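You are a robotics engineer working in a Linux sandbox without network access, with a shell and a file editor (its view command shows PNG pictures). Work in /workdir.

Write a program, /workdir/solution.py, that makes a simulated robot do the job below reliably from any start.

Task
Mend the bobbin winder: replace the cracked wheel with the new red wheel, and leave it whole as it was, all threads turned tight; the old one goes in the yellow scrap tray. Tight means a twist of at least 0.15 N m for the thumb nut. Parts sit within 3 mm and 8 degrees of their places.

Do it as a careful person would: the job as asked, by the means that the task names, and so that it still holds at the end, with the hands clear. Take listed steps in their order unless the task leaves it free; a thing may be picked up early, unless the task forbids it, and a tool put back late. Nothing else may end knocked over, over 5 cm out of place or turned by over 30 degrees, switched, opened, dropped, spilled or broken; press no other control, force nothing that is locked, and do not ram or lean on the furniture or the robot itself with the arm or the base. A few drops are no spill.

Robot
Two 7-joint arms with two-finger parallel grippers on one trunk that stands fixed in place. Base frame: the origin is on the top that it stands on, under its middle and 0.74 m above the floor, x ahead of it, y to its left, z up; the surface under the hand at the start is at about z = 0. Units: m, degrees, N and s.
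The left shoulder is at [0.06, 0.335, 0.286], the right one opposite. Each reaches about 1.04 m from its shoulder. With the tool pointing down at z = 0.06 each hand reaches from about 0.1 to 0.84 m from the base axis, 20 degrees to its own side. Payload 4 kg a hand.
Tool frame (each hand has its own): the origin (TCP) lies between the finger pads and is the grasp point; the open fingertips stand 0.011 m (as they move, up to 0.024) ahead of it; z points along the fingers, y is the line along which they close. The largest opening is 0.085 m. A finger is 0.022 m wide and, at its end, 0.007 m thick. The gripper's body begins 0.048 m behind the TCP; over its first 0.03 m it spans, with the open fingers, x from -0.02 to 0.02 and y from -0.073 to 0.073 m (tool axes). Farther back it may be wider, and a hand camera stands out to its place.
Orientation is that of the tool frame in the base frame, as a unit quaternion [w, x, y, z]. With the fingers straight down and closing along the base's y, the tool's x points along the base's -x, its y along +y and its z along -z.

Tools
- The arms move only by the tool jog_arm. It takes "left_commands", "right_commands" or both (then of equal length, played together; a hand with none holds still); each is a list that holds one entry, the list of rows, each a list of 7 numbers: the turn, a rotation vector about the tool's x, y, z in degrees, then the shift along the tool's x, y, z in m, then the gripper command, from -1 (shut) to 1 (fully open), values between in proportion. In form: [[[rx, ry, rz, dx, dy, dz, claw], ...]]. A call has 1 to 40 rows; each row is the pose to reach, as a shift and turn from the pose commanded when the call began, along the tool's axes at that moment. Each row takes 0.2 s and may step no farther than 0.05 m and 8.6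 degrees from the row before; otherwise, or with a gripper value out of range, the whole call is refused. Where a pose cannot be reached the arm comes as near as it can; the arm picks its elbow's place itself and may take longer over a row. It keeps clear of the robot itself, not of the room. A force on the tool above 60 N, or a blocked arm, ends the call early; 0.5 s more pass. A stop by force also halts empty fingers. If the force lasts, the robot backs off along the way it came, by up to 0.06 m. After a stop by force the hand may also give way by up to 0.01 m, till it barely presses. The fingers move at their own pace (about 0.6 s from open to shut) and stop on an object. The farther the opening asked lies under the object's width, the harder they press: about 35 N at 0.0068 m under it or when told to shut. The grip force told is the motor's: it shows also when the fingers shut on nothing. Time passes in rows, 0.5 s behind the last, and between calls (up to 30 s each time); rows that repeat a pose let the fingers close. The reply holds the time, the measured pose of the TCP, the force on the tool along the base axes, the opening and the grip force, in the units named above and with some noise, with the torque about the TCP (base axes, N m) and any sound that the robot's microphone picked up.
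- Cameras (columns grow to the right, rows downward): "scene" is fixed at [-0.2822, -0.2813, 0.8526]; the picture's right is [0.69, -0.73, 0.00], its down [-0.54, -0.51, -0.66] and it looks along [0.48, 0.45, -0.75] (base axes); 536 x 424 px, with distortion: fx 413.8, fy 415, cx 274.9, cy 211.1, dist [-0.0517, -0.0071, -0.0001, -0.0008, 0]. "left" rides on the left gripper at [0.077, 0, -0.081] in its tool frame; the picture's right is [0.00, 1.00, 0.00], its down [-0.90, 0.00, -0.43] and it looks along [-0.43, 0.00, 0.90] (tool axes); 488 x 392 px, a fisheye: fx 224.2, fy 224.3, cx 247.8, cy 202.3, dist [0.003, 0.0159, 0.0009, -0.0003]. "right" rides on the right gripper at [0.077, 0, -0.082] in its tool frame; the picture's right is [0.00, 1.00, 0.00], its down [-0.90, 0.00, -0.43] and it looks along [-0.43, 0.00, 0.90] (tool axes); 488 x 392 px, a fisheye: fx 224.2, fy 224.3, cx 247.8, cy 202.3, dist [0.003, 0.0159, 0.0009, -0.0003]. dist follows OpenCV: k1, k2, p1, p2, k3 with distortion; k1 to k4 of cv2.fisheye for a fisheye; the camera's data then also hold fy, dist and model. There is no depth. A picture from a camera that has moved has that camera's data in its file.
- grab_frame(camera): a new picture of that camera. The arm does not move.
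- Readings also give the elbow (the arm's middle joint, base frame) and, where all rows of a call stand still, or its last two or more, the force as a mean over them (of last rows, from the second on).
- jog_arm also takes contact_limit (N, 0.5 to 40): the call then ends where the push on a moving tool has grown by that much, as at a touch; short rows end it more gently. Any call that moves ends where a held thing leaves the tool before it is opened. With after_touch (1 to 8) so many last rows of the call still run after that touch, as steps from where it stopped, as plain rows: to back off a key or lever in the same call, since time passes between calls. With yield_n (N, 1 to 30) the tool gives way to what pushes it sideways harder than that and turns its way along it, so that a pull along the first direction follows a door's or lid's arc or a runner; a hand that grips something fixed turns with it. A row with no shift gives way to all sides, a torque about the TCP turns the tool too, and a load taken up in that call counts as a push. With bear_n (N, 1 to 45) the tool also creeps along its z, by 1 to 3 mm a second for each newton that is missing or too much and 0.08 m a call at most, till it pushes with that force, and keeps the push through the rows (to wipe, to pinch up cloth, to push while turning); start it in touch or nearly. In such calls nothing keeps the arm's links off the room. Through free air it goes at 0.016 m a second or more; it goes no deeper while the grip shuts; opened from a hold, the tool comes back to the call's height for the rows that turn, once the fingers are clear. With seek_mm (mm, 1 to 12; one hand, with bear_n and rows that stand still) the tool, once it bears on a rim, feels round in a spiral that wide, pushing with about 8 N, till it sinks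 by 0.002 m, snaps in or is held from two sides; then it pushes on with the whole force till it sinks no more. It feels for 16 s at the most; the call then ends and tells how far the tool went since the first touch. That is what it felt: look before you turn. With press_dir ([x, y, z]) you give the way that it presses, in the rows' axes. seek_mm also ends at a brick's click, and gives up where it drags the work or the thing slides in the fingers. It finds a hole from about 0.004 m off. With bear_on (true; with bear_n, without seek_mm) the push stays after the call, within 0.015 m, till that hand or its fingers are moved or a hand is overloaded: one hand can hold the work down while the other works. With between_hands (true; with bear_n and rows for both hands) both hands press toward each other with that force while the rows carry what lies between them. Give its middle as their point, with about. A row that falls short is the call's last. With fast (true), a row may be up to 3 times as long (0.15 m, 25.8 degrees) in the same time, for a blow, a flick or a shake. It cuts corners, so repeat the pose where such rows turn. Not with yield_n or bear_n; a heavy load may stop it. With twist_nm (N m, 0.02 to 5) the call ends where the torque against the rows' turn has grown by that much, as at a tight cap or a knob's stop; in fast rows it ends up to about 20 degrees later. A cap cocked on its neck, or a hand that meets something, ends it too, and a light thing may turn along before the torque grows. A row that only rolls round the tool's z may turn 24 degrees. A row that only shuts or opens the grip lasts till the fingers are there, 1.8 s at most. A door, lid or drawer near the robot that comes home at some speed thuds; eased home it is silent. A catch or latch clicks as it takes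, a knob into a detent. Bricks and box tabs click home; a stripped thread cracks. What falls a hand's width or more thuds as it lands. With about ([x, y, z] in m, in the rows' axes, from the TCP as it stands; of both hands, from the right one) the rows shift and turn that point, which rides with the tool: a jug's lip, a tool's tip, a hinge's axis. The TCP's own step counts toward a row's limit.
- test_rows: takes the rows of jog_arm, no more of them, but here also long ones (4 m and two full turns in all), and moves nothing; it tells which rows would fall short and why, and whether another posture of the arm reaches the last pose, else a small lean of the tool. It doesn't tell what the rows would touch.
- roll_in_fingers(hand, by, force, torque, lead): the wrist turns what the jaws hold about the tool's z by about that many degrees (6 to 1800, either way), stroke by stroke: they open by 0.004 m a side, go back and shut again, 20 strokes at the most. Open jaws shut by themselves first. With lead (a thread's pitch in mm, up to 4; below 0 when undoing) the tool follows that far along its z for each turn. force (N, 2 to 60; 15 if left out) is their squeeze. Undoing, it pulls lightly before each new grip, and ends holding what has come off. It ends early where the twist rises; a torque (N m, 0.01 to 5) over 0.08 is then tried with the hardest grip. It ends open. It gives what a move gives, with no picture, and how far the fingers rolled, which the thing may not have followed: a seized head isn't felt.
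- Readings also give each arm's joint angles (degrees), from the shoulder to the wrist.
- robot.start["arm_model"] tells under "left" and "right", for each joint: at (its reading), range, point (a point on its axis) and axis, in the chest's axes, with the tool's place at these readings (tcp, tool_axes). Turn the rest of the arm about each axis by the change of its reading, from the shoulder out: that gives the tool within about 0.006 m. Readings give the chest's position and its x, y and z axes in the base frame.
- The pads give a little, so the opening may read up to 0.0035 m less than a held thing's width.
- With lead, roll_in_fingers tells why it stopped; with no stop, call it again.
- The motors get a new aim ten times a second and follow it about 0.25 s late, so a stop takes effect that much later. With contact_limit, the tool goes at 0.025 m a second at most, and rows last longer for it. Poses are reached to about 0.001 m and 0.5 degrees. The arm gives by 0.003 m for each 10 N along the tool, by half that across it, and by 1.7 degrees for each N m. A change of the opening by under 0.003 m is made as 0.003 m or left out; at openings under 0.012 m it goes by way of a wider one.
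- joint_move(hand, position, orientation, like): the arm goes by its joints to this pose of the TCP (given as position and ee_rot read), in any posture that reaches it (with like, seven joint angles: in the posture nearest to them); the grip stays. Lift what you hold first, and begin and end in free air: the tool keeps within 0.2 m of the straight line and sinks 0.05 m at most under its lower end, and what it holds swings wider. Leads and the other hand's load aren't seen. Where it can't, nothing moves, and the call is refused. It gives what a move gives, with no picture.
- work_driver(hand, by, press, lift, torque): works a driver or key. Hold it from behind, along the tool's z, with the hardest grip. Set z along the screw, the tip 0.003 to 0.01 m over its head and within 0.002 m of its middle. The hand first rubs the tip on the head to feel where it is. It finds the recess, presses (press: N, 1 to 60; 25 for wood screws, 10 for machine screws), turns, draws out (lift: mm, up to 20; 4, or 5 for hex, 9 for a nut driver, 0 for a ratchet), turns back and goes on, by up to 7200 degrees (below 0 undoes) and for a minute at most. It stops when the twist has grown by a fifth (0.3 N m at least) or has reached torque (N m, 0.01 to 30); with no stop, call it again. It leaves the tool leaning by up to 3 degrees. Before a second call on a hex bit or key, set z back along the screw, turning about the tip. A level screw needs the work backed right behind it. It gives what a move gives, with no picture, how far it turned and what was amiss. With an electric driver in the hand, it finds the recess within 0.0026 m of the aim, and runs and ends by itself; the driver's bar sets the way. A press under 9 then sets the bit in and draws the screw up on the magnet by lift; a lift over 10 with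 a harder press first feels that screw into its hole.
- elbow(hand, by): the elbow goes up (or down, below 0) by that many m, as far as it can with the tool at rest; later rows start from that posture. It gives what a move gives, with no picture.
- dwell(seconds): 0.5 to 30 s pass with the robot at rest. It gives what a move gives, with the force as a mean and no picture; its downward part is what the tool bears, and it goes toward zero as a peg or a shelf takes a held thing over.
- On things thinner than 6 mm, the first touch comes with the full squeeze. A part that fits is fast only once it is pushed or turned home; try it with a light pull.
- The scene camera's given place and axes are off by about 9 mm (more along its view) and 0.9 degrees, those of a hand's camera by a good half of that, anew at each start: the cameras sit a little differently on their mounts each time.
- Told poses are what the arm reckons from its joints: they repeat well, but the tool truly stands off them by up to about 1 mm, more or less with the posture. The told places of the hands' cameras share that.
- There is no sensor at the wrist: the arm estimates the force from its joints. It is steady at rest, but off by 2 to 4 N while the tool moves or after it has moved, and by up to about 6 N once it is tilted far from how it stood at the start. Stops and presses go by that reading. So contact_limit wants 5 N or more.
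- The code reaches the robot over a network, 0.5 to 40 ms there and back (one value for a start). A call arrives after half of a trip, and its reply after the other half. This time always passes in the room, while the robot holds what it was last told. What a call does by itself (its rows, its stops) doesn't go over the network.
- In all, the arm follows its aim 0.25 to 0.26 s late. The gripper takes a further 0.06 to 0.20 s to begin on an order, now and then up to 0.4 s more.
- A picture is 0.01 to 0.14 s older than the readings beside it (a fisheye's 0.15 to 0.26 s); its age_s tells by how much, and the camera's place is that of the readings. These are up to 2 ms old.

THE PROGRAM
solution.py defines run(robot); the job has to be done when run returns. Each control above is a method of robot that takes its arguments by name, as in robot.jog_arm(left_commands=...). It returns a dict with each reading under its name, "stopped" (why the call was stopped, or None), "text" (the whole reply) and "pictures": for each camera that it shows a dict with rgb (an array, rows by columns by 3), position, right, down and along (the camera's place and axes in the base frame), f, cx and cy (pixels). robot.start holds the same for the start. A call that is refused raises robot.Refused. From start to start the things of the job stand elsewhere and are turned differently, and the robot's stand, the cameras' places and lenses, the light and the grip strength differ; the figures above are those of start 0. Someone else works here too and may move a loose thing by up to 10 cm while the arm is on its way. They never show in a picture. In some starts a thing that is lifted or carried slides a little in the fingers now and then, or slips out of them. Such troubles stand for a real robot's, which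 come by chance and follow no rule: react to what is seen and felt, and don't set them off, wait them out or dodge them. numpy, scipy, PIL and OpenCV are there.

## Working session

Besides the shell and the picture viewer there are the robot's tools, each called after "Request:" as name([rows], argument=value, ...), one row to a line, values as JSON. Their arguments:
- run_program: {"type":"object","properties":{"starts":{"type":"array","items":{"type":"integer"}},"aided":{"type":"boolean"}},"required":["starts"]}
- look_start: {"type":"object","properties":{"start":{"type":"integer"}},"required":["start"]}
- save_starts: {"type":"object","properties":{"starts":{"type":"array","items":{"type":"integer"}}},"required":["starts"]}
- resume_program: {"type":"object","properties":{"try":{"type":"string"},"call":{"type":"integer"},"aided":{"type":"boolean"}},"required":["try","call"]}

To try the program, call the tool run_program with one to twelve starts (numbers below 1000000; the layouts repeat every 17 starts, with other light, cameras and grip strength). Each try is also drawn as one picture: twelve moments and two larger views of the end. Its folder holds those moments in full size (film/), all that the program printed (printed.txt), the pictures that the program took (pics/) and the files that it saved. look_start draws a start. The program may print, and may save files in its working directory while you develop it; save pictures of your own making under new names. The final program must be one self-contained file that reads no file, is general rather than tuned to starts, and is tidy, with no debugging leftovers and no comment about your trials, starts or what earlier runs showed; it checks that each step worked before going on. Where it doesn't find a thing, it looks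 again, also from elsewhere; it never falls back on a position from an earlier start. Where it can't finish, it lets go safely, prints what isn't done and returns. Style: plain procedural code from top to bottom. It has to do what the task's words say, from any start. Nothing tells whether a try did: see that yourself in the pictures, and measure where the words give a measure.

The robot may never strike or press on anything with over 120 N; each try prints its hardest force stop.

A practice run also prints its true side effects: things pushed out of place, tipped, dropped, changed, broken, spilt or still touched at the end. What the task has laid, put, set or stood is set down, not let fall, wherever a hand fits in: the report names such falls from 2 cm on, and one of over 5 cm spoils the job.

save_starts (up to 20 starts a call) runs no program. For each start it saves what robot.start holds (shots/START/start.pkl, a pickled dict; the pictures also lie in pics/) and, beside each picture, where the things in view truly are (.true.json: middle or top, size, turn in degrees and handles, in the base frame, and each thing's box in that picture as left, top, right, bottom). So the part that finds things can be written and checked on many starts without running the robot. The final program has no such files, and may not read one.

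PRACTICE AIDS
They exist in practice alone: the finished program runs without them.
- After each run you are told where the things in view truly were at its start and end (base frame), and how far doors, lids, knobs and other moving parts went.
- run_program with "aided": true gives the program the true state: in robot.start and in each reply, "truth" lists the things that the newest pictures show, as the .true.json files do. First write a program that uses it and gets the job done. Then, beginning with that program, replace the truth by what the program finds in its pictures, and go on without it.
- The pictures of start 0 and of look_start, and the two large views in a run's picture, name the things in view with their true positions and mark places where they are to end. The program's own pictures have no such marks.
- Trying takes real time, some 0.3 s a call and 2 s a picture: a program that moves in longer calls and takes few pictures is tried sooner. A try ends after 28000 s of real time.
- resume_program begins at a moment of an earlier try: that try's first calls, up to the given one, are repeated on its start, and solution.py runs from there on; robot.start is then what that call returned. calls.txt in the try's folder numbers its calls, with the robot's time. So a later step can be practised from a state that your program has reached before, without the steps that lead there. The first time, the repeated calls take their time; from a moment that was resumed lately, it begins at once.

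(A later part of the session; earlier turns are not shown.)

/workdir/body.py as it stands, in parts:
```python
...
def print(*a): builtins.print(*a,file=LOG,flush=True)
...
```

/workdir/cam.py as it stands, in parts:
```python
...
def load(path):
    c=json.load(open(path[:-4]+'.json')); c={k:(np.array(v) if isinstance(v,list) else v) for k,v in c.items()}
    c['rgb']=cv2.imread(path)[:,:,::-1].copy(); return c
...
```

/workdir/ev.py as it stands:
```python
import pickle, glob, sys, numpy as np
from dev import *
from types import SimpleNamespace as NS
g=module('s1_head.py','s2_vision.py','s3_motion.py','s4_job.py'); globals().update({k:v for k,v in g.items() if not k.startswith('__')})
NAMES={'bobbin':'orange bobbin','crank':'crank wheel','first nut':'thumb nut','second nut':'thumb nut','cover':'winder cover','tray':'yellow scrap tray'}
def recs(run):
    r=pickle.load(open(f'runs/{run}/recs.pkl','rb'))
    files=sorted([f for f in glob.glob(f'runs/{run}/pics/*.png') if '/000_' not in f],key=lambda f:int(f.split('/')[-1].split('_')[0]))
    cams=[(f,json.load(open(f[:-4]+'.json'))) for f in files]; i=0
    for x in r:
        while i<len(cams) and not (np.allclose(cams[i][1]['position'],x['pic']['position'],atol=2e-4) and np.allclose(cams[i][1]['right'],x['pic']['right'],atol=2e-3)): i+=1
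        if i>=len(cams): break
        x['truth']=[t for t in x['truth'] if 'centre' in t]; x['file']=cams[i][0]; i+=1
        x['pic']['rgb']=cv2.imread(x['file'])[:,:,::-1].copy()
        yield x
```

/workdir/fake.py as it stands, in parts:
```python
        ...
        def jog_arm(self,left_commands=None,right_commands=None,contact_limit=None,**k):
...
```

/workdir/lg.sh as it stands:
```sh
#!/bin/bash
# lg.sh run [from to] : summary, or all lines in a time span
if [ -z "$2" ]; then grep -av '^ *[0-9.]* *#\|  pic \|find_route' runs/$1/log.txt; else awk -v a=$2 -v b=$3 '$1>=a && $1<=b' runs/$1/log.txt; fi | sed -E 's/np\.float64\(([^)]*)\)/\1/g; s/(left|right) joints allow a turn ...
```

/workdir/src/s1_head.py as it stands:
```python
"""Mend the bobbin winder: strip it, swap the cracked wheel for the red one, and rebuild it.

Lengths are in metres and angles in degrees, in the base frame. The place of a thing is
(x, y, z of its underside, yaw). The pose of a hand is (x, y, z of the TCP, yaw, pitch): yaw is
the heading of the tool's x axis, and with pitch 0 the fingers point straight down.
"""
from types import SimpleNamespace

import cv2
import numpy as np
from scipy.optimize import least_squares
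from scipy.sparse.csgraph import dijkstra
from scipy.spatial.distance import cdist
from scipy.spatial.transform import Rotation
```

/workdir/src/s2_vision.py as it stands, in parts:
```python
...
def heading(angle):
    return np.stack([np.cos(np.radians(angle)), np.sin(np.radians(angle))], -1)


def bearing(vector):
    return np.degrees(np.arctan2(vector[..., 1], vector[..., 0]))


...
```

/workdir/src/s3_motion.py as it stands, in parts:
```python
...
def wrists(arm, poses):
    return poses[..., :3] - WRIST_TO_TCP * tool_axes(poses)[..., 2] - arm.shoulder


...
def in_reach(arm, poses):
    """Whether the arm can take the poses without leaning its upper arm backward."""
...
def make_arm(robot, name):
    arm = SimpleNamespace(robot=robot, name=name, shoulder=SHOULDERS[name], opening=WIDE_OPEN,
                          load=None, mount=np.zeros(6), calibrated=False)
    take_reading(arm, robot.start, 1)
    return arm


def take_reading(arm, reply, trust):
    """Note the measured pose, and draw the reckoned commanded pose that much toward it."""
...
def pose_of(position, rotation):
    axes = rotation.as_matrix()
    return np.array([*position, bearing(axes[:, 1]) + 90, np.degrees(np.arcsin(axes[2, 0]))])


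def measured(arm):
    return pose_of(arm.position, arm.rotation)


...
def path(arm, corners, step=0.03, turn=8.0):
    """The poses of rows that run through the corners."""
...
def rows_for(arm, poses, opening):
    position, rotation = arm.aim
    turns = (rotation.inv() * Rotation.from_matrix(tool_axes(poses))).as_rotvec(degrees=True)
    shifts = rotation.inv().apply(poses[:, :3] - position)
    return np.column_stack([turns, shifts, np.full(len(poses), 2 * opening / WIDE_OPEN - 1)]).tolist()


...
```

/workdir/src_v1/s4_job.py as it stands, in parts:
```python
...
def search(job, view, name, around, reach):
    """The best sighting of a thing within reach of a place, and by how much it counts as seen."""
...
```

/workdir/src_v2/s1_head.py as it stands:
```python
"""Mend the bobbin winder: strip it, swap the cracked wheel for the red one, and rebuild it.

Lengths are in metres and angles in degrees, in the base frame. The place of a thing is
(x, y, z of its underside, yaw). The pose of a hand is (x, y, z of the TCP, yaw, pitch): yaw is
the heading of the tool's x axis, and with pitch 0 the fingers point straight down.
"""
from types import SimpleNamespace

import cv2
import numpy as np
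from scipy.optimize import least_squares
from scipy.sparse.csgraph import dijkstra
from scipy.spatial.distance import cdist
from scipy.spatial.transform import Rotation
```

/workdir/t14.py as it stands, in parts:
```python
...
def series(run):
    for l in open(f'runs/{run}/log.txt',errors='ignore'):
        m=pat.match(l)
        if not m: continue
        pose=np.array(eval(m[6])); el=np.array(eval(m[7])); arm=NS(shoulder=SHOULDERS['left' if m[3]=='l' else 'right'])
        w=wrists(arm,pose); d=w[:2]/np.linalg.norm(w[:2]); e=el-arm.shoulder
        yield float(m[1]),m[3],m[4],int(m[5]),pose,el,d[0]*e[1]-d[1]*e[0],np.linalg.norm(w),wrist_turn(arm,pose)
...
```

```bash
cd /workdir && grep -a -n '' runs/014_start39/calls.txt | awk -F'[ :]+' '$0 ~ /24[0-9]\./' | head -8 | cut -c1-150; head -3 runs/014_start39/calls.txt | cut -c1-200; W=260 ./lg.sh 014_start39 244 256
```

```text
117:117 241.0 s jog_arm
118:118 244.7 s jog_arm
119:119 245.8 s jog_arm
120:120 247.4 s jog_arm
121:121 247.5 s test_rows
122:122 249.8 s jog_arm
1 5.0 s jog_arm
2 5.9 s jog_arm
3 5.9 s test_rows
 244.7   #118 l jog 18 {'contact_limit': 6} [0.1842, -0.0466, 0.0272, 240.3, -16.1] w 0.0339 40.2 F [-1.4, -0.9, -1.5] el [0.37, 0.08, 0.41] STOP row 16 : touchJ[200.0, -240.0]
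 245.8   #119 l jog 1  [0.1841, -0.0466, 0.0271, 240.3, -16.1] w 0.0486 0.0 F [-1.4, -1.3, -2.1] el [0.37, 0.08, 0.41]  J[200.0, -240.0]
 247.4   #120 l jog 5  [0.1837, -0.0467, 0.0777, 240.2, -15.9] w 0.0486 0.1 F [0.4, -1.3, -2.4] el [0.37, 0.09, 0.44]  J[200.0, -240.0]
 249.8   #122 l jog 5  [0.1733, -0.0528, 0.0897, 226.3, -2.0] w 0.0486 0.0 F [-0.5, -0.9, -1.8] el [0.4, 0.14, 0.44] STOP row 5 : the arm was blocked (upper arm on something outside)J[190.0, -280.0] | the left upper arm leant on something, up to 22 N | stops s
 249.8 !! Setback the left hand did not get where it was sent in move
 251.1   #123 l jog 4  [0.1738, -0.0525, 0.1202, 226.3, -1.9] w 0.0486 0.1 F [-1.5, -1.0, -1.5] el [0.4, 0.15, 0.46]  J[190.0, -280.0] | stops so far: 1
 253.0   #125 l jog 2  [0.1711, -0.0567, 0.1037, 224.9, -1.3] w 0.0486 0.1 F [-1.1, -0.3, -2.0] el [0.4, 0.14, 0.45] STOP row 2 : the arm was blocked (upper arm on something outside)J[180.0, -280.0] | the left upper arm leant on something, up to 23 N | stops s
 253.0 !! Setback the left hand did not get where it was sent in move
 253.9   #126 l jog 2  [0.1709, -0.0568, 0.1201, 224.9, -1.2] w 0.0486 0.0 F [-0.3, -1.7, -3.0] el [0.4, 0.15, 0.46]  J[180.0, -280.0] | stops so far: 2
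 255.1   #128 l jog 3  [0.1784, -0.049, 0.1004, 223.9, -0.9] w 0.0486 0.1 F [-0.6, 0.0, -2.3] el [0.41, 0.15, 0.45] STOP row 3 : the arm was blocked (upper arm on something outside)J[180.0, -280.0] | the left upper arm leant on something, up to 58 N | hardest 
 255.1 !! Setback the left hand did not get where it was sent in move
```

```bash
cd /workdir && cat src/s1_head.py src/s2_vision.py src/s3_motion.py > solution.py && cat >> solution.py <<'EOF'
def run(robot):
    arm = make_arm(robot, 'left'); job = SimpleNamespace()
    last = {}
    def show(tag, r):
        take_reading(arm, r, 1)
        el = np.array(r['left_elbow']) - arm.shoulder; w = wrists(arm, measured(arm)); d = w[:2] / np.linalg.norm(w[:2])
        print(tag, r['time_s'], measured(arm).round(3).tolist(), 'el', np.round(el, 3).tolist(), 'side %.3f' % (d[0] * el[1] - d[1] * el[0]), r['left_joint angles'], r['stopped'] or '')
    print([ (j['range']) for j in robot.start['arm_model']['left']['joints']] if 'arm_model' in robot.start and 'joints' in robot.start['arm_model']['left'] else robot.start.get('arm_model', {}).get('left'))
    show('start', robot.start)
    r = robot.elbow(hand='left', by=0.3); show('up', r); print([l for l in r['text'].split('\n') if not l.startswith(('left_', 'right_', 'chest'))])
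    r = robot.elbow(hand='left', by=0.3); show('up', r); print([l for l in r['text'].split('\n') if not l.startswith(('left_', 'right_', 'chest'))])
    def go(pose, tag):
        poses = path(arm, [pose_of(*arm.aim), pose, pose])
        r = robot.jog_arm(left_commands=[rows_for(arm, poses, 0.05)]); show(tag, r)
    for spot in ([0.12, -0.12, 0.14], [0.3, -0.15, 0.14]):
        out = bearing(np.array(spot[:2]) - arm.shoulder[:2])
        for wt in (0, 45, 90, -90, 150):
            go(np.array([*spot, out + wt, 0]), 'wt %d level' % wt)
            for p in (30, 60, 0):
                if in_reach(arm, np.array([*spot, out + wt, p])): go(np.array([*spot, out + wt, p]), '   p %d' % p)
            r = robot.elbow(hand='left', by=0.3); show('   up', r)
            go(np.array([*spot, out, 0]), 'back')
EOF
python3 -c "
import pickle;s=pickle.load(open('shots/0/start.pkl','rb'));print(s['arm_model']['left'])" | cut -c1-1500
```

```text
{'at': [-1.77, 6.58, 31.45, 94.46, -3.47, 79.84, -146.34], 'range': [[-175.0, 175.0], [-126.0, 126.0], [-175.0, 175.0], [2.0, 145.0], [-175.0, 175.0], [-117.0, 117.0], [-175.0, 175.0]], 'point': [[0.06, 0.33, -0.1283], [0.0598, 0.3354, 0.0], [0.0837, 0.3425, 0.209], [0.1113, 0.3379, 0.4176], [0.2856, 0.4463, 0.3809], [0.3725, 0.504, 0.3624], [0.3728, 0.5041, 0.1949]], 'axis': [[0.0, 0.0, -1.0], [-0.0309, 0.9995, 0.0], [0.1145, 0.0035, 0.9934], [-0.5445, 0.8366, 0.0598], [0.8195, 0.5458, -0.1746], [-0.5543, 0.8323, 0.0002], [0.0015, 0.0013, -1.0]], 'slides': [False, False, False, False, False, False, False], 'tcp': [0.373, 0.5042, 0.0529], 'tool_axes': [[-1.0, -0.0001, -0.0015], [-0.0001, 1.0, 0.0013], [0.0015, 0.0013, -1.0]]}
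```

Request:
resume_program(try="014_start39", call=120, aided=true)

```text
start 39: the program ran to its end; ended at 374 s after 59 calls; force stops 0; side effects: none; picture: runs/015_start39/film.png
truly, at the start (base frame, m): drive wheel middle [0.21, -0.231, 0.034], turned -45.0 degrees; red wheel middle [0.061, -0.168, 0.006], turned 33.0 degrees; winder cover middle [0.231, -0.252, 0.039], turned -45.0 degrees; crank wheel middle [0.21, -0.231, 0.06], turned -45.0 degrees; orange bobbin middle [0.261, -0.282, 0.05], turned -45.0 degrees; thumb nut middle [0.167, -0.188, 0.05], turned -45.0 degrees; thumb nut middle [0.294, -0.315, 0.05], turned -45.0 degrees; cracked wheel middle [0.242, -0.263, 0.02], turned -45.0 degrees; winder scrap top [0.386, -0.348, 0.004], turned 81.0 degrees; leaflet middle [0.414, -0.051, 0.133], turned -41.0 degrees; yellow scrap tray middle [0.386, -0.348, 0.013], turned 81.0 degrees
truly, at the end (base frame, m): drive wheel middle [0.21, -0.231, 0.034], turned -45.0 degrees; winding spindle middle [0.261, -0.282, 0.035], turned -45.0 degrees; red wheel middle [0.186, -0.043, 0.006], turned 154.0 degrees; winder cover middle [0.231, -0.252, 0.039], turned -45.0 degrees; crank wheel middle [0.141, -0.101, 0.016], turned -15.0 degrees; orange bobbin middle [0.185, -0.358, 0.006], turned -45.0 degrees; thumb nut middle [0.035, -0.118, 0.007], turned -61.0 degrees; thumb nut middle [0.294, -0.315, 0.05], turned -45.0 degrees; cracked wheel middle [0.242, -0.263, 0.02], turned -45.0 degrees; winder scrap top [0.386, -0.348, 0.004], turned 81.0 degrees; leaflet middle [0.414, -0.051, 0.133], turned -41.0 degrees; yellow scrap tray middle [0.386, -0.348, 0.013], turned 81.0 degrees
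1.9] 
wt 90 level 338.5 [0.3, -0.15, 0.141, 26.35, -0.112] el [0.12, -0.241, 0.325] side -0.000 [64.4, 39.4, 2.0, 81.4, -1.6, 59.3, -88.4] 
   p 30 340.1 [0.3, -0.15, 0.14, 26.561, 30.001] el [0.011, -0.305, 0.293] side -0.044 [88.9, 45.6, 17.2, 79.3, 19.0, 64.6, -112.0] 
   p 60 341.2 [0.3, -0.15, 0.14, 26.695, 44.98] el [-0.038, -0.337, 0.253] side -0.063 [97.4, 52.7, 22.9, 76.1, 26.0, 70.7, -119.7] 
   p 0 343.1 [0.3, -0.15, 0.14, 26.126, 0.395] el [0.118, -0.241, 0.326] side -0.001 [64.9, 39.1, 2.4, 82.0, -1.3, 58.7, -88.5] 
   up 343.9 [0.3, -0.15, 0.14, 26.126, 0.421] el [0.118, -0.242, 0.326] side -0.001 [64.9, 39.2, 2.4, 81.9, -1.3, 58.7, -88.5] 
back 347.0 [0.3, -0.15, 0.139, -63.598, -0.158] el [0.176, -0.217, 0.316] side 0.061 [51.7, 41.5, -20.6, 80.8, 15.5, 60.6, -11.6] 
wt -90 level 350.2 [0.3, -0.15, 0.141, 206.487, 0.282] el [0.236, -0.196, 0.29] side 0.123 [40.6, 46.9, -42.6, 80.1, 32.4, 65.8, 66.1] 
   p 30 351.5 [0.297, -0.151, 0.142, 205.108, 19.757] el [0.3, -0.144, 0.26] side 0.153 [26.6, 52.5, -51.8, 79.5, 21.2, 62.7, 80.9] stopped in row 5 (left hand): the arm was blocked (upper arm on something outside); the commanded pose is now the measured one
   p 60 353.2 [0.29, -0.158, 0.153, 204.243, 21.293] el [0.291, -0.147, 0.267] side 0.145 [27.6, 51.2, -49.9, 78.8, 17.2, 62.7, 84.0] stopped in row 2 (left hand): the arm was blocked (upper arm on something outside); the commanded pose is now the measured one
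   p 0 354.5 [0.3, -0.15, 0.139, 206.461, -0.111] el [0.222, -0.2, 0.298] side 0.110 [43.0, 45.3, -37.7, 80.5, 29.0, 63.9, 68.4] 
   up 356.3 [0.3, -0.15, 0.14, 206.461, -0.085] el [0.144, -0.23, 0.324] side 0.027 [58.9, 39.8, -7.8, 81.4, 6.0, 59.2, 85.6] 
back 359.4 [0.3, -0.15, 0.14, -63.342, -0.232] el [0.087, -0.26, 0.322] side -0.038 [72.5, 39.8, 16.3, 81.9, -12.2, 60.2, 9.7] 
wt 150 level 363.9 [0.301, -0.15, 0.14, 86.112, -0.151] el [-0.001, -0.317, 0.281] side -0.142 [91.6, 47.5, 52.8, 83.0, -38.9, 68.7, -119.7] 
   p 30 365.5 [0.3, -0.15, 0.14, 86.518, 30.102] el [0.04, -0.391, 0.159] side -0.096 [85.3, 67.1, 52.9, 43.8, -27.1, 106.2, -136.2] 
   p 0 367.0 [0.3, -0.15, 0.14, 86.514, 0.069] el [0.002, -0.317, 0.28] side -0.139 [91.2, 47.6, 52.6, 82.7, -39.1, 69.3, -120.0] 
   up 369.3 [0.3, -0.15, 0.14, 86.435, -0.01] el [0.115, -0.245, 0.324] side -0.006 [65.8, 39.4, 4.5, 81.5, -3.6, 59.4, -146.8] 
back 373.9 [0.3, -0.15, 0.14, -63.598, 0.037] el [0.208, -0.205, 0.305] side 0.095 [45.3, 44.0, -33.0, 80.6, 25.4, 62.8, -19.0]
```

```bash
cd /workdir && cut -c1-330 runs/015_start39/printed.txt | head -48; python3 - <<'EOF'
import re
EOF
```

```text
{'at': [41.82, 33.11, -1.76, 49.93, 1.06, 96.8, 136.88], 'range': [[-175.0, 175.0], [-126.0, 126.0], [-175.0, 175.0], [2.0, 145.0], [-175.0, 175.0], [-117.0, 117.0], [-175.0, 175.0]], 'point': [[0.06, 0.33, -0.1283], [0.0636, 0.334, 0.0], [0.1535, 0.2621, 0.1763], [0.2348, 0.1809, 0.3526], [0.3813, 0.0347, 0.378], [0.4578, -0.03
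start 247.4 [0.184, -0.047, 0.078, 240.249, -15.924] el [0.307, -0.244, 0.157] side 0.259 [39.7, 69.0, -79.7, 101.0, 66.0, 91.7, -16.2] 
up 250.6 [0.183, -0.046, 0.077, 240.249, -15.924] el [0.065, -0.254, 0.331] side 0.019 [76.6, 38.1, -4.4, 102.6, 15.8, 53.1, 28.5] 
['time_s: 250.6', 'left hand out of reach, approached as far as the arm can: row 1']
up 251.4 [0.183, -0.046, 0.077, 240.249, -15.924] el [0.066, -0.254, 0.331] side 0.020 [76.6, 38.1, -4.4, 102.6, 15.8, 53.1, 28.4] 
['time_s: 251.4', 'left hand out of reach, approached as far as the arm can: row 1']
wt 0 level 253.3 [0.12, -0.12, 0.141, -82.458, 0.097] el [0.033, -0.212, 0.364] side 0.005 [82.4, 30.1, 0.1, 99.3, 0.1, 50.5, 0.0] 
   p 30 255.0 [0.12, -0.12, 0.139, -82.613, 30.198] el [0.031, -0.145, 0.395] side 0.011 [79.9, 20.2, -2.2, 130.5, 0.1, -0.9, 0.7] 
   p 0 256.6 [0.12, -0.12, 0.14, -82.296, -0.334] el [0.03, -0.213, 0.363] side 0.002 [83.4, 30.3, 1.8, 99.1, -1.3, 51.0, 1.3] 
   up 257.5 [0.12, -0.12, 0.14, -82.296, -0.248] el [0.03, -0.213, 0.363] side 0.002 [83.4, 30.3, 1.8, 99.1, -1.3, 50.9, 1.3] 
back 258.4 [0.12, -0.12, 0.14, -82.296, -0.248] el [0.03, -0.213, 0.363] side 0.002 [83.4, 30.3, 1.8, 99.1, -1.3, 50.9, 1.3] 
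wt 45 level 260.3 [0.12, -0.12, 0.14, -37.56, 0.473] el [0.002, -0.215, 0.363] side -0.025 [91.1, 30.0, 12.8, 100.3, -8.2, 50.2, -37.1] 
   p 30 261.8 [0.12, -0.12, 0.14, -37.614, 29.925] el [-0.126, -0.17, 0.365] side -0.095 [128.9, 29.2, 39.9, 120.5, 19.3, 20.9, -74.9] 
   p 60 262.6 [0.12, -0.12, 0.14, -37.568, 30.795] el [-0.133, -0.169, 0.363] side -0.100 [130.5, 29.8, 41.4, 120.9, 19.9, 20.3, -76.1] 
   p 0 264.1 [0.12, -0.12, 0.14, -37.704, -0.037] el [0.008, -0.216, 0.363] side -0.020 [89.3, 30.3, 10.2, 99.5, -6.5, 50.9, -38.6] 
   up 264.9 [0.12, -0.12, 0.14, -37.704, -0.037] el [0.008, -0.216, 0.363] side -0.020 [89.2, 30.3, 10.2, 99.6, -6.6, 50.9, -38.6] 
back 266.9 [0.12, -0.12, 0.14, -82.296, 0.086] el [0.036, -0.211, 0.364] side 0.008 [81.7, 30.1, -0.8, 99.4, 0.7, 50.3, -0.6] 
wt 90 level 270.0 [0.12, -0.12, 0.14, 7.796, -0.122] el [-0.023, -0.221, 0.359] side -0.052 [97.6, 31.0, 22.8, 100.1, -14.9, 51.8, -76.2] 
   p 30 272.6 [0.119, -0.12, 0.14, 7.563, 29.958] el [-0.073, -0.245, 0.337] side -0.024 [108.0, 36.7, 10.4, 97.0, 26.6, 58.7, -123.0] 
   p 60 275.9 [0.121, -0.12, 0.14, 7.608, 59.868] el [-0.04, -0.348, 0.237] side 0.098 [97.7, 56.0, -26.0, 88.8, 61.9, 96.7, -157.0] 
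   p 0 278.2 [0.12, -0.119, 0.14, 7.224, 0.343] el [0.186, -0.209, 0.316] side 0.158 [49.6, 41.9, -53.8, 98.2, 38.8, 60.4, -124.0] 
   up 280.3 [0.12, -0.119, 0.14, 7.224, 0.35] el [0.073, -0.208, 0.36] side 0.046 [71.9, 31.3, -15.7, 99.1, 10.9, 51.2, -99.5] 
back 283.4 [0.12, -0.12, 0.14, -82.458, 0.162] el [0.139, -0.205, 0.342] side 0.111 [57.2, 36.2, -38.7, 98.4, 26.8, 54.9, -23.8] 
wt -90 level 286.5 [0.12, -0.12, 0.14, 187.796, 0.229] el [0.212, -0.212, 0.298] side 0.182 [46.2, 45.7, -61.1, 97.9, 44.1, 63.8, 51.3] 
   p 30 288.1 [0.112, -0.123, 0.146, 186.145, 27.869] el [0.325, -0.161, 0.216] side 0.231 [27.6, 60.0, -74.4, 95.5, 33.4, 60.8, 70.3] stopped in row 5 (left hand): the arm was blocked (upper arm on something outside); the commanded pose is now the measured one
   p 60 289.0 [0.107, -0.125, 0.151, 185.241, 28.937] el [0.326, -0.162, 0.214] side 0.233 [27.6, 60.3, -75.1, 95.1, 32.8, 61.0, 71.2] stopped in row 2 (left hand): the arm was blocked (upper arm on something outside); the commanded pose is now the measured one
   p 0 290.5 [0.121, -0.12, 0.139, 187.567, -0.122] el [0.21, -0.213, 0.298] side 0.180 [46.6, 45.6, -60.5, 97.8, 43.9, 63.8, 51.6] 
   up 293.2 [0.122, -0.12, 0.139, 187.567, -0.008] el [0.041, -0.212, 0.363] side 0.012 [80.5, 30.4, -2.3, 99.2, 1.6, 50.6, 88.9] 
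back 296.3 [0.12, -0.12, 0.14, -82.135, 0.151] el [-0.02, -0.22, 0.36] side -0.048 [96.7, 30.9, 21.5, 100.1, -14.2, 51.6, 13.1] 
wt 150 level 300.8 [0.12, -0.12, 0.14, 67.412, 0.477] el [-0.125, -0.251, 0.316] side -0.156 [118.5, 40.5, 58.3, 100.4, -38.5, 62.0, -114.3] 
   p 30 303.4 [0.12, -0.12, 0.141, 67.4, 29.475] el [-0.079, -0.322, 0.262] side -0.080 [105.1, 50.9, 30.8, 71.5, -7.5, 87.7, -144.6] 
   p 0 304.9 [0.12, -0.12, 0.14, 67.731, 0.446] el [-0.035, -0.226, 0.355] side -0.064 [100.5, 32.0, 27.1, 99.6, -17.4, 53.2, -133.9] 
   up 306.2 [0.12, -0.12, 0.14, 67.826, 0.382] el [0.001, -0.219, 0.361] side -0.027 [91.3, 30.7, 13.3, 99.2, -8.5, 51.6, -142.2] 
back 310.7 [0.12, -0.12, 0.14, -82.62, 0.01] el [0.102, -0.207, 0.353] side 0.074 [64.9, 33.2, -26.3, 98.5, 18.0, 52.5, -15.9] 
wt 0 level 312.8 [0.301, -0.15, 0.138, -63.499, -0.427] el [0.177, -0.217, 0.316] side 0.062 [51.6, 41.6, -20.1, 80.6, 14.7, 60.7, -10.9] 
   p 30 314.5 [0.299, -0.151, 0.14, -63.392, 30.257] el [0.123, -0.158, 0.371] side 0.041 [53.2, 28.3, -13.8, 115.6, 46.2, 9.1, -44.2] 
   p 60 316.6 [0.3, -0.15, 0.14, -63.874, 60.081] el [0.038, -0.286, 0.309] side -0.095 [83.5, 42.3, 28.3, 141.2, 12.2, -62.3, -20.9] 
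   p 0 319.7 [0.301, -0.15, 0.14, -63.343, 0.06] el [0.182, -0.214, 0.315] side 0.067 [50.4, 41.8, -22.7, 80.9, 17.0, 60.6, -12.8] 
   up 320.8 [0.3, -0.15, 0.14, -63.343, 0.06] el [0.157, -0.224, 0.322] side 0.041 [55.8, 40.3, -13.0, 81.3, 9.7, 59.4, -7.3] 
back 321.8 [0.3, -0.15, 0.14, -64.011, 0.097] el [0.157, -0.224, 0.322] side 0.041 [55.7, 40.3, -13.2, 81.3, 9.8, 59.4, -6.9] 
wt 45 level 323.7 [0.3, -0.151, 0.141, -18.416, -0.113] el [0.129, -0.238, 0.324] side 0.010 [62.4, 39.6, -1.5, 81.1, 1.0, 59.4, -45.7] 
   p 30 325.2 [0.3, -0.15, 0.14, -18.71, 29.96] el [-0.006, -0.239, 0.348] side -0.056 [92.8, 33.8, 22.3, 105.2, 26.8, 28.8, -79.1] 
   p 60 329.0 [0.3, -0.15, 0.14, -18.198, 60.034] el [0.041, -0.295, 0.3] side 0.052 [83.1, 44.7, -12.5, 116.3, 96.6, 64.7, -156.3] 
   p 0 331.4 [0.299, -0.149, 0.14, -18.887, 0.094] el [0.252, -0.191, 0.279] side 0.141 [38.1, 49.1, -49.0, 80.3, 38.1, 67.9, -72.7] 
   up 333.5 [0.3, -0.149, 0.14, -18.755, 0.076] el [0.149, -0.228, 0.323] side 0.032 [57.6, 40.0, -10.1, 81.3, 7.8, 59.5, -50.5] 
back 335.4 [0.3, -0.15, 0.14, -63.598, 0.084] el [0.18, -0.214, 0.316] side 0.066 [50.8, 41.6, -21.7, 81.0, 16.1, 60.4, -11.9] 
wt 90 level 338.5 [0.3, -0.15, 0.141, 26.35, -0.112] el [0.12, -0.241, 0.325] side -0.000 [64.4, 39.4, 2.0, 81.4, -1.6, 59.3, -88.4] 
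   p 30 340.1 [0.3, -0.15, 0.14, 26.561, 30.001] el [0.011, -0.305, 0.293] side -0.044 [88.9, 45.6, 17.2, 79.3, 19.0, 64.6, -112.0] 
```

```bash
cd /workdir && cat > t15.py <<'EOF'
from t14 import *
for run in sorted(glob.glob(sys.argv[1])):
    run=run[5:]; s=list(series(run)); txt=open(f'runs/{run}/log.txt',errors='ignore').read()
    m=re.search(r"fit_mount .*?\[([-\d.]+), ([-\d.]+), 0.0, ([-\d.]+)\]",re.sub(r'np\.float64\(([^)]*)\)',r'\1',txt))
    if not m: continue
    w=np.array([float(x) for x in m.groups()]); out=[]
    for h in 'lr':
        c=[x for x in s if x[1]==h]
        e=np.array([x[5] for x in c]); d=e[:,:2]-w[:2]; u=d@heading(w[2]); v=d@heading(w[2]+90); i=v.argmax(); j=u.argmax()
        out.append('%s vmax %.2f (t %.0f side %.2f wt %.0f) umax %.2f zmin %.2f side max %.2f'%(h,v[i],c[i][0],c[i][6],c[i][8],u[j],e[:,2].min(),max(abs(x[6]) for x in c)))
    print(run,' | '.join(out))
EOF
python3 t15.py 'runs/01[23]*'
```

```text
012_start0 l vmax -0.09 (t 5 side -0.02 wt 1) umax -0.19 zmin 0.70 side max 0.02 | r vmax 0.13 (t 573 side -0.19 wt 75) umax 0.39 zmin 0.42 side max 0.19
012_start11 l vmax 0.34 (t 412 side 0.05 wt 0) umax -0.14 zmin 0.35 side max 0.19 | r vmax 0.04 (t 429 side 0.08 wt 58) umax 0.13 zmin 0.59 side max 0.08
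012_start16 l vmax 0.31 (t 6 side 0.00 wt -139) umax -0.14 zmin 0.41 side max 0.13 | r vmax -0.18 (t 5 side -0.01 wt -0) umax -0.02 zmin 0.70 side max 0.01
012_start8 l vmax 0.27 (t 6 side 0.00 wt -127) umax -0.14 zmin 0.39 side max 0.14 | r vmax 0.01 (t 362 side 0.01 wt -5) umax 0.17 zmin 0.62 side max 0.02
013_start18 l vmax 0.30 (t 6 side 0.01 wt -135) umax -0.14 zmin 0.39 side max 0.14 | r vmax 0.01 (t 366 side -0.00 wt -7) umax 0.17 zmin 0.61 side max 0.02
013_start19 l vmax 0.31 (t 6 side 0.01 wt -137) umax -0.13 zmin 0.41 side max 0.14 | r vmax -0.16 (t 5 side 0.02 wt -0) umax -0.02 zmin 0.70 side max 0.02
013_start20 l vmax -0.09 (t 5 side -0.02 wt 0) umax -0.19 zmin 0.70 side max 0.02 | r vmax 0.07 (t 205 side -0.13 wt 75) umax 0.39 zmin 0.43 side max 0.14
013_start21 l vmax 0.31 (t 6 side 0.02 wt -135) umax -0.14 zmin 0.39 side max 0.14 | r vmax -0.17 (t 5 side 0.01 wt -0) umax -0.01 zmin 0.70 side max 0.01
013_start23 l vmax 0.30 (t 6 side 0.01 wt -135) umax -0.14 zmin 0.40 side max 0.15 | r vmax -0.01 (t 372 side -0.02 wt -6) umax 0.19 zmin 0.62 side max 0.05
013_start24 l vmax 0.28 (t 6 side -0.00 wt -134) umax -0.14 zmin 0.39 side max 0.14 | r vmax 0.02 (t 367 side -0.02 wt -55) umax 0.20 zmin 0.61 side max 0.08
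013_start26 l vmax 0.36 (t 6 side 0.03 wt -143) umax -0.14 zmin 0.39 side max 0.15 | r vmax -0.01 (t 373 side -0.02 wt -36) umax 0.21 zmin 0.61 side max 0.09
013_start27 l vmax -0.07 (t 5 side -0.04 wt 0) umax -0.28 zmin 0.70 side max 0.04 | r vmax 0.06 (t 377 side -0.03 wt 16) umax 0.31 zmin 0.53 side max 0.10
013_start29 l vmax 0.31 (t 6 side 0.02 wt -135) umax -0.13 zmin 0.41 side max 0.14 | r vmax 0.01 (t 365 side 0.01 wt -6) umax 0.18 zmin 0.62 side max 0.02
013_start30 l vmax 0.30 (t 6 side 0.01 wt -136) umax -0.14 zmin 0.39 side max 0.14 | r vmax -0.01 (t 371 side -0.02 wt -21) umax 0.20 zmin 0.62 side max 0.06
013_start31 l vmax -0.09 (t 5 side -0.02 wt 0) umax -0.19 zmin 0.70 side max 0.02 | r vmax 0.09 (t 470 side -0.15 wt 15) umax 0.38 zmin 0.42 side max 0.15
013_start32 l vmax 0.29 (t 6 side 0.00 wt -134) umax -0.13 zmin 0.41 side max 0.14 | r vmax -0.14 (t 5 side 0.04 wt -0) umax -0.02 zmin 0.70 side max 0.04
```

```bash
cd /workdir && cat > t16.py <<'EOF'
import pickle,sys,numpy as np
for run in sys.argv[1:]:
    r=pickle.load(open(f'runs/{run}/recs.pkl','rb')); last={}
    for x in r:
        for t in x['truth']:
            if t['name'] in('leaflet','winder cover','yellow scrap tray') and not t.get('old'):
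                c=(*t['centre'],t['yaw'],t['tilt'])
                if t['name'] in last and np.abs(np.subtract(c,last[t['name']][0]))[:3].max()>0.002: print(run,t['name'],'between calls',last[t['name']][1],x['call'],last[t['name']][0],'->',c)
                last[t['name']]=(c,x['call'])
EOF
python3 t16.py 014_start{34,35,36,39,40,42,44,45,49,50}
```

```text
014_start35 leaflet between calls 838 867 (0.413, -0.079, 0.133, -33.0, 0) -> (0.405, -0.088, 0.133, -33.0, 0)
014_start35 leaflet between calls 890 919 (0.405, -0.088, 0.133, -33.0, 0) -> (0.409, -0.072, 0.133, -37.0, 0)
014_start40 leaflet between calls 602 628 (0.352, -0.044, 0.133, -48.0, 0) -> (0.236, -0.066, 0.447, -71.0, 64)
014_start45 leaflet between calls 526 539 (0.328, -0.098, 0.133, -36.0, 0) -> (0.323, -0.104, 0.133, -35.0, 0)
```

```bash
cd /workdir && show() { awk -v a=$2 -v b=$3 '{ if (match($0,/#[0-9]+/)) n=substr($0,RSTART+1,RLENGTH-1)+0; if (n>=a && n<=b) print }' runs/$1/log.txt | sed -E 's/np\.float64\(([^)]*)\)/\1/g; s/(left|right) joints allow a turn about the tool.s z of: /J/; s/; the commanded pose[^J]*//; s/stopped in row/row/; s/the force on the tool changed by as much as was asked/touch/; s/\((left|right) hand\)//' | cut -c1-190; }; show 014_start40 600 630; echo; show 014_start45 524 540
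```

```text
1155.6   #601 l jog 7  [0.3204, -0.2213, 0.0897, 224.8, 0.2] w 0.0504 0.0 F [-1.8, 0.0, -0.7] el [0.39, 0.09, 0.39]  J[140.0, -270.0]
1155.6 approach left [0.3199, -0.2216, 0.0259, 585.1, 0.0] 
1155.6   pic 602 left
1155.6 search_table ('red wheel', [0.3223, -0.2211, 0.0, 0.0], 0.58, 'TRUE [0.32, -0.221] z[0.0, 0.012] yaw -160.0 tilt 0 d=[2.3, -0.1]') 
1156.7   #603 l jog 3  [0.3229, -0.2215, 0.0506, 225.3, 0.2] w 0.0504 0.0 F [-0.5, -1.6, 0.5] el [0.39, 0.09, 0.37]  J[140.0, -270.0]
1158.7   #604 l jog 7 {'contact_limit': 8} [0.3225, -0.2209, 0.0262, 225.3, 0.2] w 0.0504 0.1 F [0.0, -0.8, 0.5] el [0.4, 0.09, 0.35]  J[140.0, -210.0]
1159.8   #605 l jog 1  [0.3226, -0.2209, 0.026, 225.3, -0.2] w 0.0339 32.1 F [0.2, -0.8, 1.3] el [0.4, 0.08, 0.35]  J[140.0, -210.0]
1159.8 hold red wheel [ 0.4  0.  26. ] pitch 0.0 -> 0 
1161.1   #606 l jog 4  [0.3219, -0.221, 0.0608, 225.3, -0.2] w 0.0339 31.0 F [0.3, -1.9, -1.1] el [0.39, 0.09, 0.37]  J[140.0, -270.0]
1161.1 find_route [[0.141, -0.124, 0.143, -169.6, 22.3], [0.01, -0.122, 0.071, -194.8, 49.9]] 
1163.5   #608 l jog 20  [0.2045, -0.1641, 0.1111, 202.9, 13.3] w 0.0339 31.5 F [0.0, 0.8, 0.2] el [0.42, 0.14, 0.38] STOP row 9 : the arm was blocked (forearm on something outside)J[140.0, -
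1163.5 !! Setback the left hand did not get where it was sent in move
1164.2   #609 l jog 1  [0.205, -0.1641, 0.1199, 203.3, 13.4] w 0.0339 31.7 F [-0.9, -0.1, -0.5] el [0.42, 0.14, 0.39]  J[140.0, -300.0] | the left forearm leant on something, up to 9 N | har
1164.2 find_route [[0.105, -0.103, 0.12, -208.8, 23.2], [0.025, -0.122, 0.071, -194.8, 49.9]] 
1168.4   #611 l jog 14  [0.0398, -0.1253, 0.0847, 164.6, 46.0] w 0.0339 31.7 F [0.1, -1.2, 1.6] el [0.4, 0.09, 0.24] STOP row 14 : the arm was blocked (forearm on something outside)J[110.0, 
1168.4 !! Setback the left hand did not get where it was sent in move
1169.7   #612 l jog 4  [0.0394, -0.1242, 0.1188, 164.5, 46.0] w 0.0339 32.1 F [-0.5, -0.7, -1.1] el [0.4, 0.09, 0.27]  J[110.0, -320.0] | the left forearm leant on something, up to 28 N | ha
1171.8   #614 l jog 4  [0.0168, -0.1268, 0.0832, 165.2, 48.3] w 0.0339 32.0 F [-1.2, -1.9, -0.3] el [0.4, 0.08, 0.24] STOP row 4 : the arm was blocked (forearm on something outside)J[110.0, 
1171.8 !! Setback the left hand did not get where it was sent in move
1173.1   #615 l jog 4  [0.0163, -0.127, 0.12, 165.3, 48.2] w 0.0339 32.0 F [-1.2, -0.4, -2.0] el [0.4, 0.08, 0.27]  J[120.0, -320.0] | the left forearm leant on something, up to 59 N | harde
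1174.7   #617 l jog 4  [0.0105, -0.1333, 0.0735, 180.0, 49.4] w 0.0339 31.7 F [-1.8, -1.7, 2.0] el [0.42, 0.12, 0.24]  J[120.0, -320.0] | the left forearm leant on something, up to 57 N | ha
1174.7 approach left [0.0104, -0.132, 0.0164, -179.8, 49.9] 
1176.3   #618 l jog 31 {'contact_limit': 6} [0.0138, -0.1352, 0.062, 180.2, 48.7] w 0.0339 31.9 F [-1.8, -0.8, 2.1] el [0.42, 0.13, 0.23] STOP row 6 : the arm was blocked (forearm on somethi
1177.8   #619 l jog 29 {'contact_limit': 6} [0.0165, -0.1371, 0.0569, 180.3, 48.4] w 0.0339 31.9 F [-1.4, -1.7, 1.3] el [0.43, 0.13, 0.23] STOP row 5 : the arm was blocked (forearm on someth
1182.6   #620 l jog 28 {'contact_limit': 6} [0.0131, -0.1371, 0.031, 179.9, 48.5] w 0.0339 31.6 F [0.2, -1.5, 0.8] el [0.42, 0.13, 0.22] STOP row 22 : touchJ[120.0, -330.0] | the left forear
1183.7   #621 l jog 1  [0.0128, -0.137, 0.0308, 179.9, 48.4] w 0.048 0.0 F [-0.1, -1.4, 1.0] el [0.42, 0.13, 0.22]  J[120.0, -330.0] | the left forearm leant on something, up to 110 N | hard
1185.0   #622 l jog 4  [0.0099, -0.132, 0.0655, 180.3, 49.7] w 0.048 0.0 F [0.9, -1.1, 0.0] el [0.42, 0.13, 0.24]  J[120.0, -330.0] | the left forearm leant on something, up to 110 N | harde
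1185.0 find_route [[-0.02, -0.185, 0.081, -174.3, 22.7], [-0.007, -0.137, 0.09, -90.3, 0.0]] 
1186.7   #624 l jog 18  [0.001, -0.1426, 0.066, 180.8, 47.0] w 0.0509 0.0 F [0.6, -1.3, 2.0] el [0.42, 0.11, 0.26] STOP row 3 : the arm was blocked (forearm on something outside)J[130.0, -32
1186.7 !! Setback the left hand did not get where it was sent in move
1188.4   #625 l jog 6  [0.0012, -0.1423, 0.1197, 180.9, 47.1] w 0.0509 0.0 F [-0.9, 0.6, -0.5] el [0.42, 0.11, 0.29]  J[130.0, -320.0] | the left forearm leant on something, up to 70 N | har
1188.4 find_route [[0.021, -0.178, 0.109, -163.7, 23.5], [-0.007, -0.137, 0.09, -90.3, 0.0]] 
1192.2   #627 l jog 16  [-0.0073, -0.1373, 0.0892, 269.6, 0.0] w 0.0509 0.1 F [-1.1, -1.8, 1.1] el [0.22, 0.03, 0.54]  J[240.0, -180.0] | the left forearm leant on something, up to 70 N | ha
1192.2 approach left [-0.0067, -0.1375, 0.0259, 629.7, 0.0] 
1192.2   pic 628 left
1192.2 search_table ('red wheel', [-0.0129, -0.1382, 0.0, 0.0], 0.56, 'TRUE [-0.013, -0.137] z[0.0, 0.012] yaw 150.0 tilt 0 d=[0.1, -1.2]') 
1193.3   #629 l jog 3  [-0.0133, -0.1377, 0.0508, 269.6, -0.1] w 0.0509 0.0 F [0.4, -1.7, 0.8] el [0.22, 0.01, 0.52]  J[240.0, -180.0] | the left forearm leant on something, up to 70 N | har
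1195.2   #630 l jog 7 {'contact_limit': 8} [-0.0123, -0.1379, 0.0259, 269.7, -0.1] w 0.0509 0.0 F [0.0, -0.7, 0.3] el [0.21, 0.0, 0.5]  J[240.0, -170.0] | the left forearm leant on something

 758.3   #525 l jog 16  [0.2324, -0.3381, 0.1594, 210.0, 0.1] w 0.0852 0.0 F [-0.9, -0.8, 0.3] el [0.24, -0.03, 0.4]  J[110.0, -230.0]
 758.3 approach left [0.233, -0.3376, 0.16, 210.0, 0.0] 
 758.3   pic 526 left
 758.3 search_table ('crank', [0.152, -0.2983, 0.0, 29.4], 0.35, 'TRUE [0.154, -0.298] z[0.0, 0.032] yaw 28.0 tilt 0 d=[-2.0, -0.3]') 
 758.3 search_heaps ('crank', 0, [0.1624, -0.297, 0.0, -19.6], 0.65, '0.0, 0.032] yaw 28.0 tilt 0 d=[8.4, 1.0]') cpu 2.6
 758.3 search_heaps ('crank', 45, [0.2192, -0.2884, 0.0238, 46.0], 0.57, '.0, 0.032] yaw 28.0 tilt 0 d=[65.2, 9.6]') cpu 2.1
 758.3 search_heaps ('crank', 95, [0.154, -0.3006, 0.0, -78.2], 0.71, '0, 0.032] yaw 28.0 tilt 0 d=[-0.0, -2.6]') cpu 2.5
 758.3 search_heaps ('crank', 144, [0.153, -0.2971, 0.0, -81.3], 0.89, '.0, 0.032] yaw 28.0 tilt 0 d=[-1.0, 0.9]') cpu 2.1
 758.3 search_all ('crank', 0, [0.152, -0.2983, 0.0, 29.4], 0.35, 'TRUE [0.154, -0.298] z[0.0, 0.032] yaw 28.0 tilt 0 d=[-2.0, -0.3]') cpu 9.7
 758.3 find_route [[0.224, -0.295, 0.123, -17.9, 0.0], [0.161, -0.298, 0.089, -0.6, 0.0]] 
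 758.3   test: left hand would fall short: row 4, 5 (row 4: the arm would meet the robot's body; short by 0.009 m and 2.0 degrees; no clear posture reaches the last pose from here; it d
 758.3 find_route [[0.219, -0.286, 0.099, -0.6, 0.0], [0.161, -0.298, 0.089, -0.6, 0.0]] 
 758.3   test: left hand would fall short: row 5, 6 (row 5: the arm would meet the robot's body; short by 0.008 m and 0.0 degrees; no clear posture reaches the last pose from here; it d
 758.3 find_route [[0.233, -0.338, 0.091, 26.3, 0.0], [0.16, -0.294, 0.089, 29.4, 0.0]] 
 758.3   test: left hand would fall short: row 5, 6 (row 5: the arm would meet the robot's body; short by 0.011 m and 0.0 degrees; no clear posture reaches the last pose from here; it d
 758.3 find_route [[0.241, -0.28, 0.106, 29.4, 0.0], [0.16, -0.294, 0.089, 29.4, 0.0]] 
 758.3   test: left hand would fall short: row 5, 6 (row 5: the arm would meet the robot's body; short by 0.007 m and 0.0 degrees; no clear posture reaches the last pose from here; it d
 758.3 find_route [[0.179, -0.283, 0.102, 44.9, 0.0], [0.156, -0.291, 0.089, 59.4, 0.0]] 
 758.3   test: left hand would fall short: row 5, 6, 7 (row 5: the arm would meet the other arm; short by 0.012 m and 198.0 degrees; no clear posture reaches the last pose from here; it
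 758.3 find_route [[0.226, -0.309, 0.089, 28.4, 0.0], [0.156, -0.291, 0.089, 59.4, 0.0]] 
 758.3   test: left hand would fall short: row 5, 6 (row 5: the arm would meet the other arm; short by 0.038 m and 173.0 degrees; no clear posture reaches the last pose from here; it do
 758.3 approach left None 
 758.3 find_route [[0.252, -0.299, 0.146, -40.5, -6.9], [0.156, -0.3, 0.091, -30.6, -16.0]] 
 773.6   #534 l jog 21  [0.1577, -0.3019, 0.0974, -30.5, -15.4] w 0.0564 0.1 F [0.3, -0.3, 0.1] el [0.26, -0.03, 0.36]  J[0.0, -100.0] | the left upper arm leant on something, up to 33 N | h
 773.6 approach left [0.1555, -0.3004, 0.0269, -30.6, -16.0] 
 775.5   #535 l jog 3  [0.1613, -0.2978, 0.0852, -30.8, -14.7] w 0.0564 0.0 F [-0.4, -1.7, 0.1] el [0.27, -0.03, 0.36] STOP row 3 : the arm was blocked (upper arm on something outside)J[10.0
 775.5 !! Setback the left hand did not get where it was sent in move
 775.5 RESULT crank tilt STUCK the left hand did not get where it was sent
 776.8   #536 l jog 4  [0.1611, -0.2977, 0.1205, -30.7, -14.9] w 0.0564 0.0 F [1.6, -0.9, 0.5] el [0.26, -0.03, 0.38]  J[10.0, -100.0] | hardest press of base, trunk or arm so far: 68 N | st
 776.8 ===== _drop ('first nut', 'route', Generator(PCG64) at 0x7F99D28B02E0) real 1182
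 776.8 find_route [[0.209, -0.257, 0.167, -33.7, -11.3], [0.161, -0.184, 0.104, -11.9, -2.9], [0.167, -0.135, 0.107, -68.6, 0.0], [0.095, -0.192, 0.091, -152.9, 0.0]] 
 783.7   #538 l jog 31  [0.095, -0.1918, 0.0905, 207.2, 0.1] w 0.0424 0.1 F [0.2, -1.8, 0.2] el [0.33, 0.02, 0.39]  J[160.0, -10.0] | hardest press of base, trunk or arm so far: 68 N | stops
 783.7 approach left [0.0949, -0.1916, 0.0267, 207.1, 0.0] 
 783.7   pic 539 left
 783.7 search_table ('first nut', [0.0934, -0.1914, 0.0, 0.0], 0.22, 'TRUE [0.094, -0.191] z[0.0, 0.015] yaw -47.0 tilt 0 d=[-0.6, -0.4]') 
 784.9   #540 l jog 3  [0.0932, -0.1913, 0.0513, 207.3, -0.1] w 0.0424 0.1 F [1.7, -1.1, 0.1] el [0.33, 0.02, 0.37]  J[160.0, -30.0] | hardest press of base, trunk or arm so far: 68 N | stop
```

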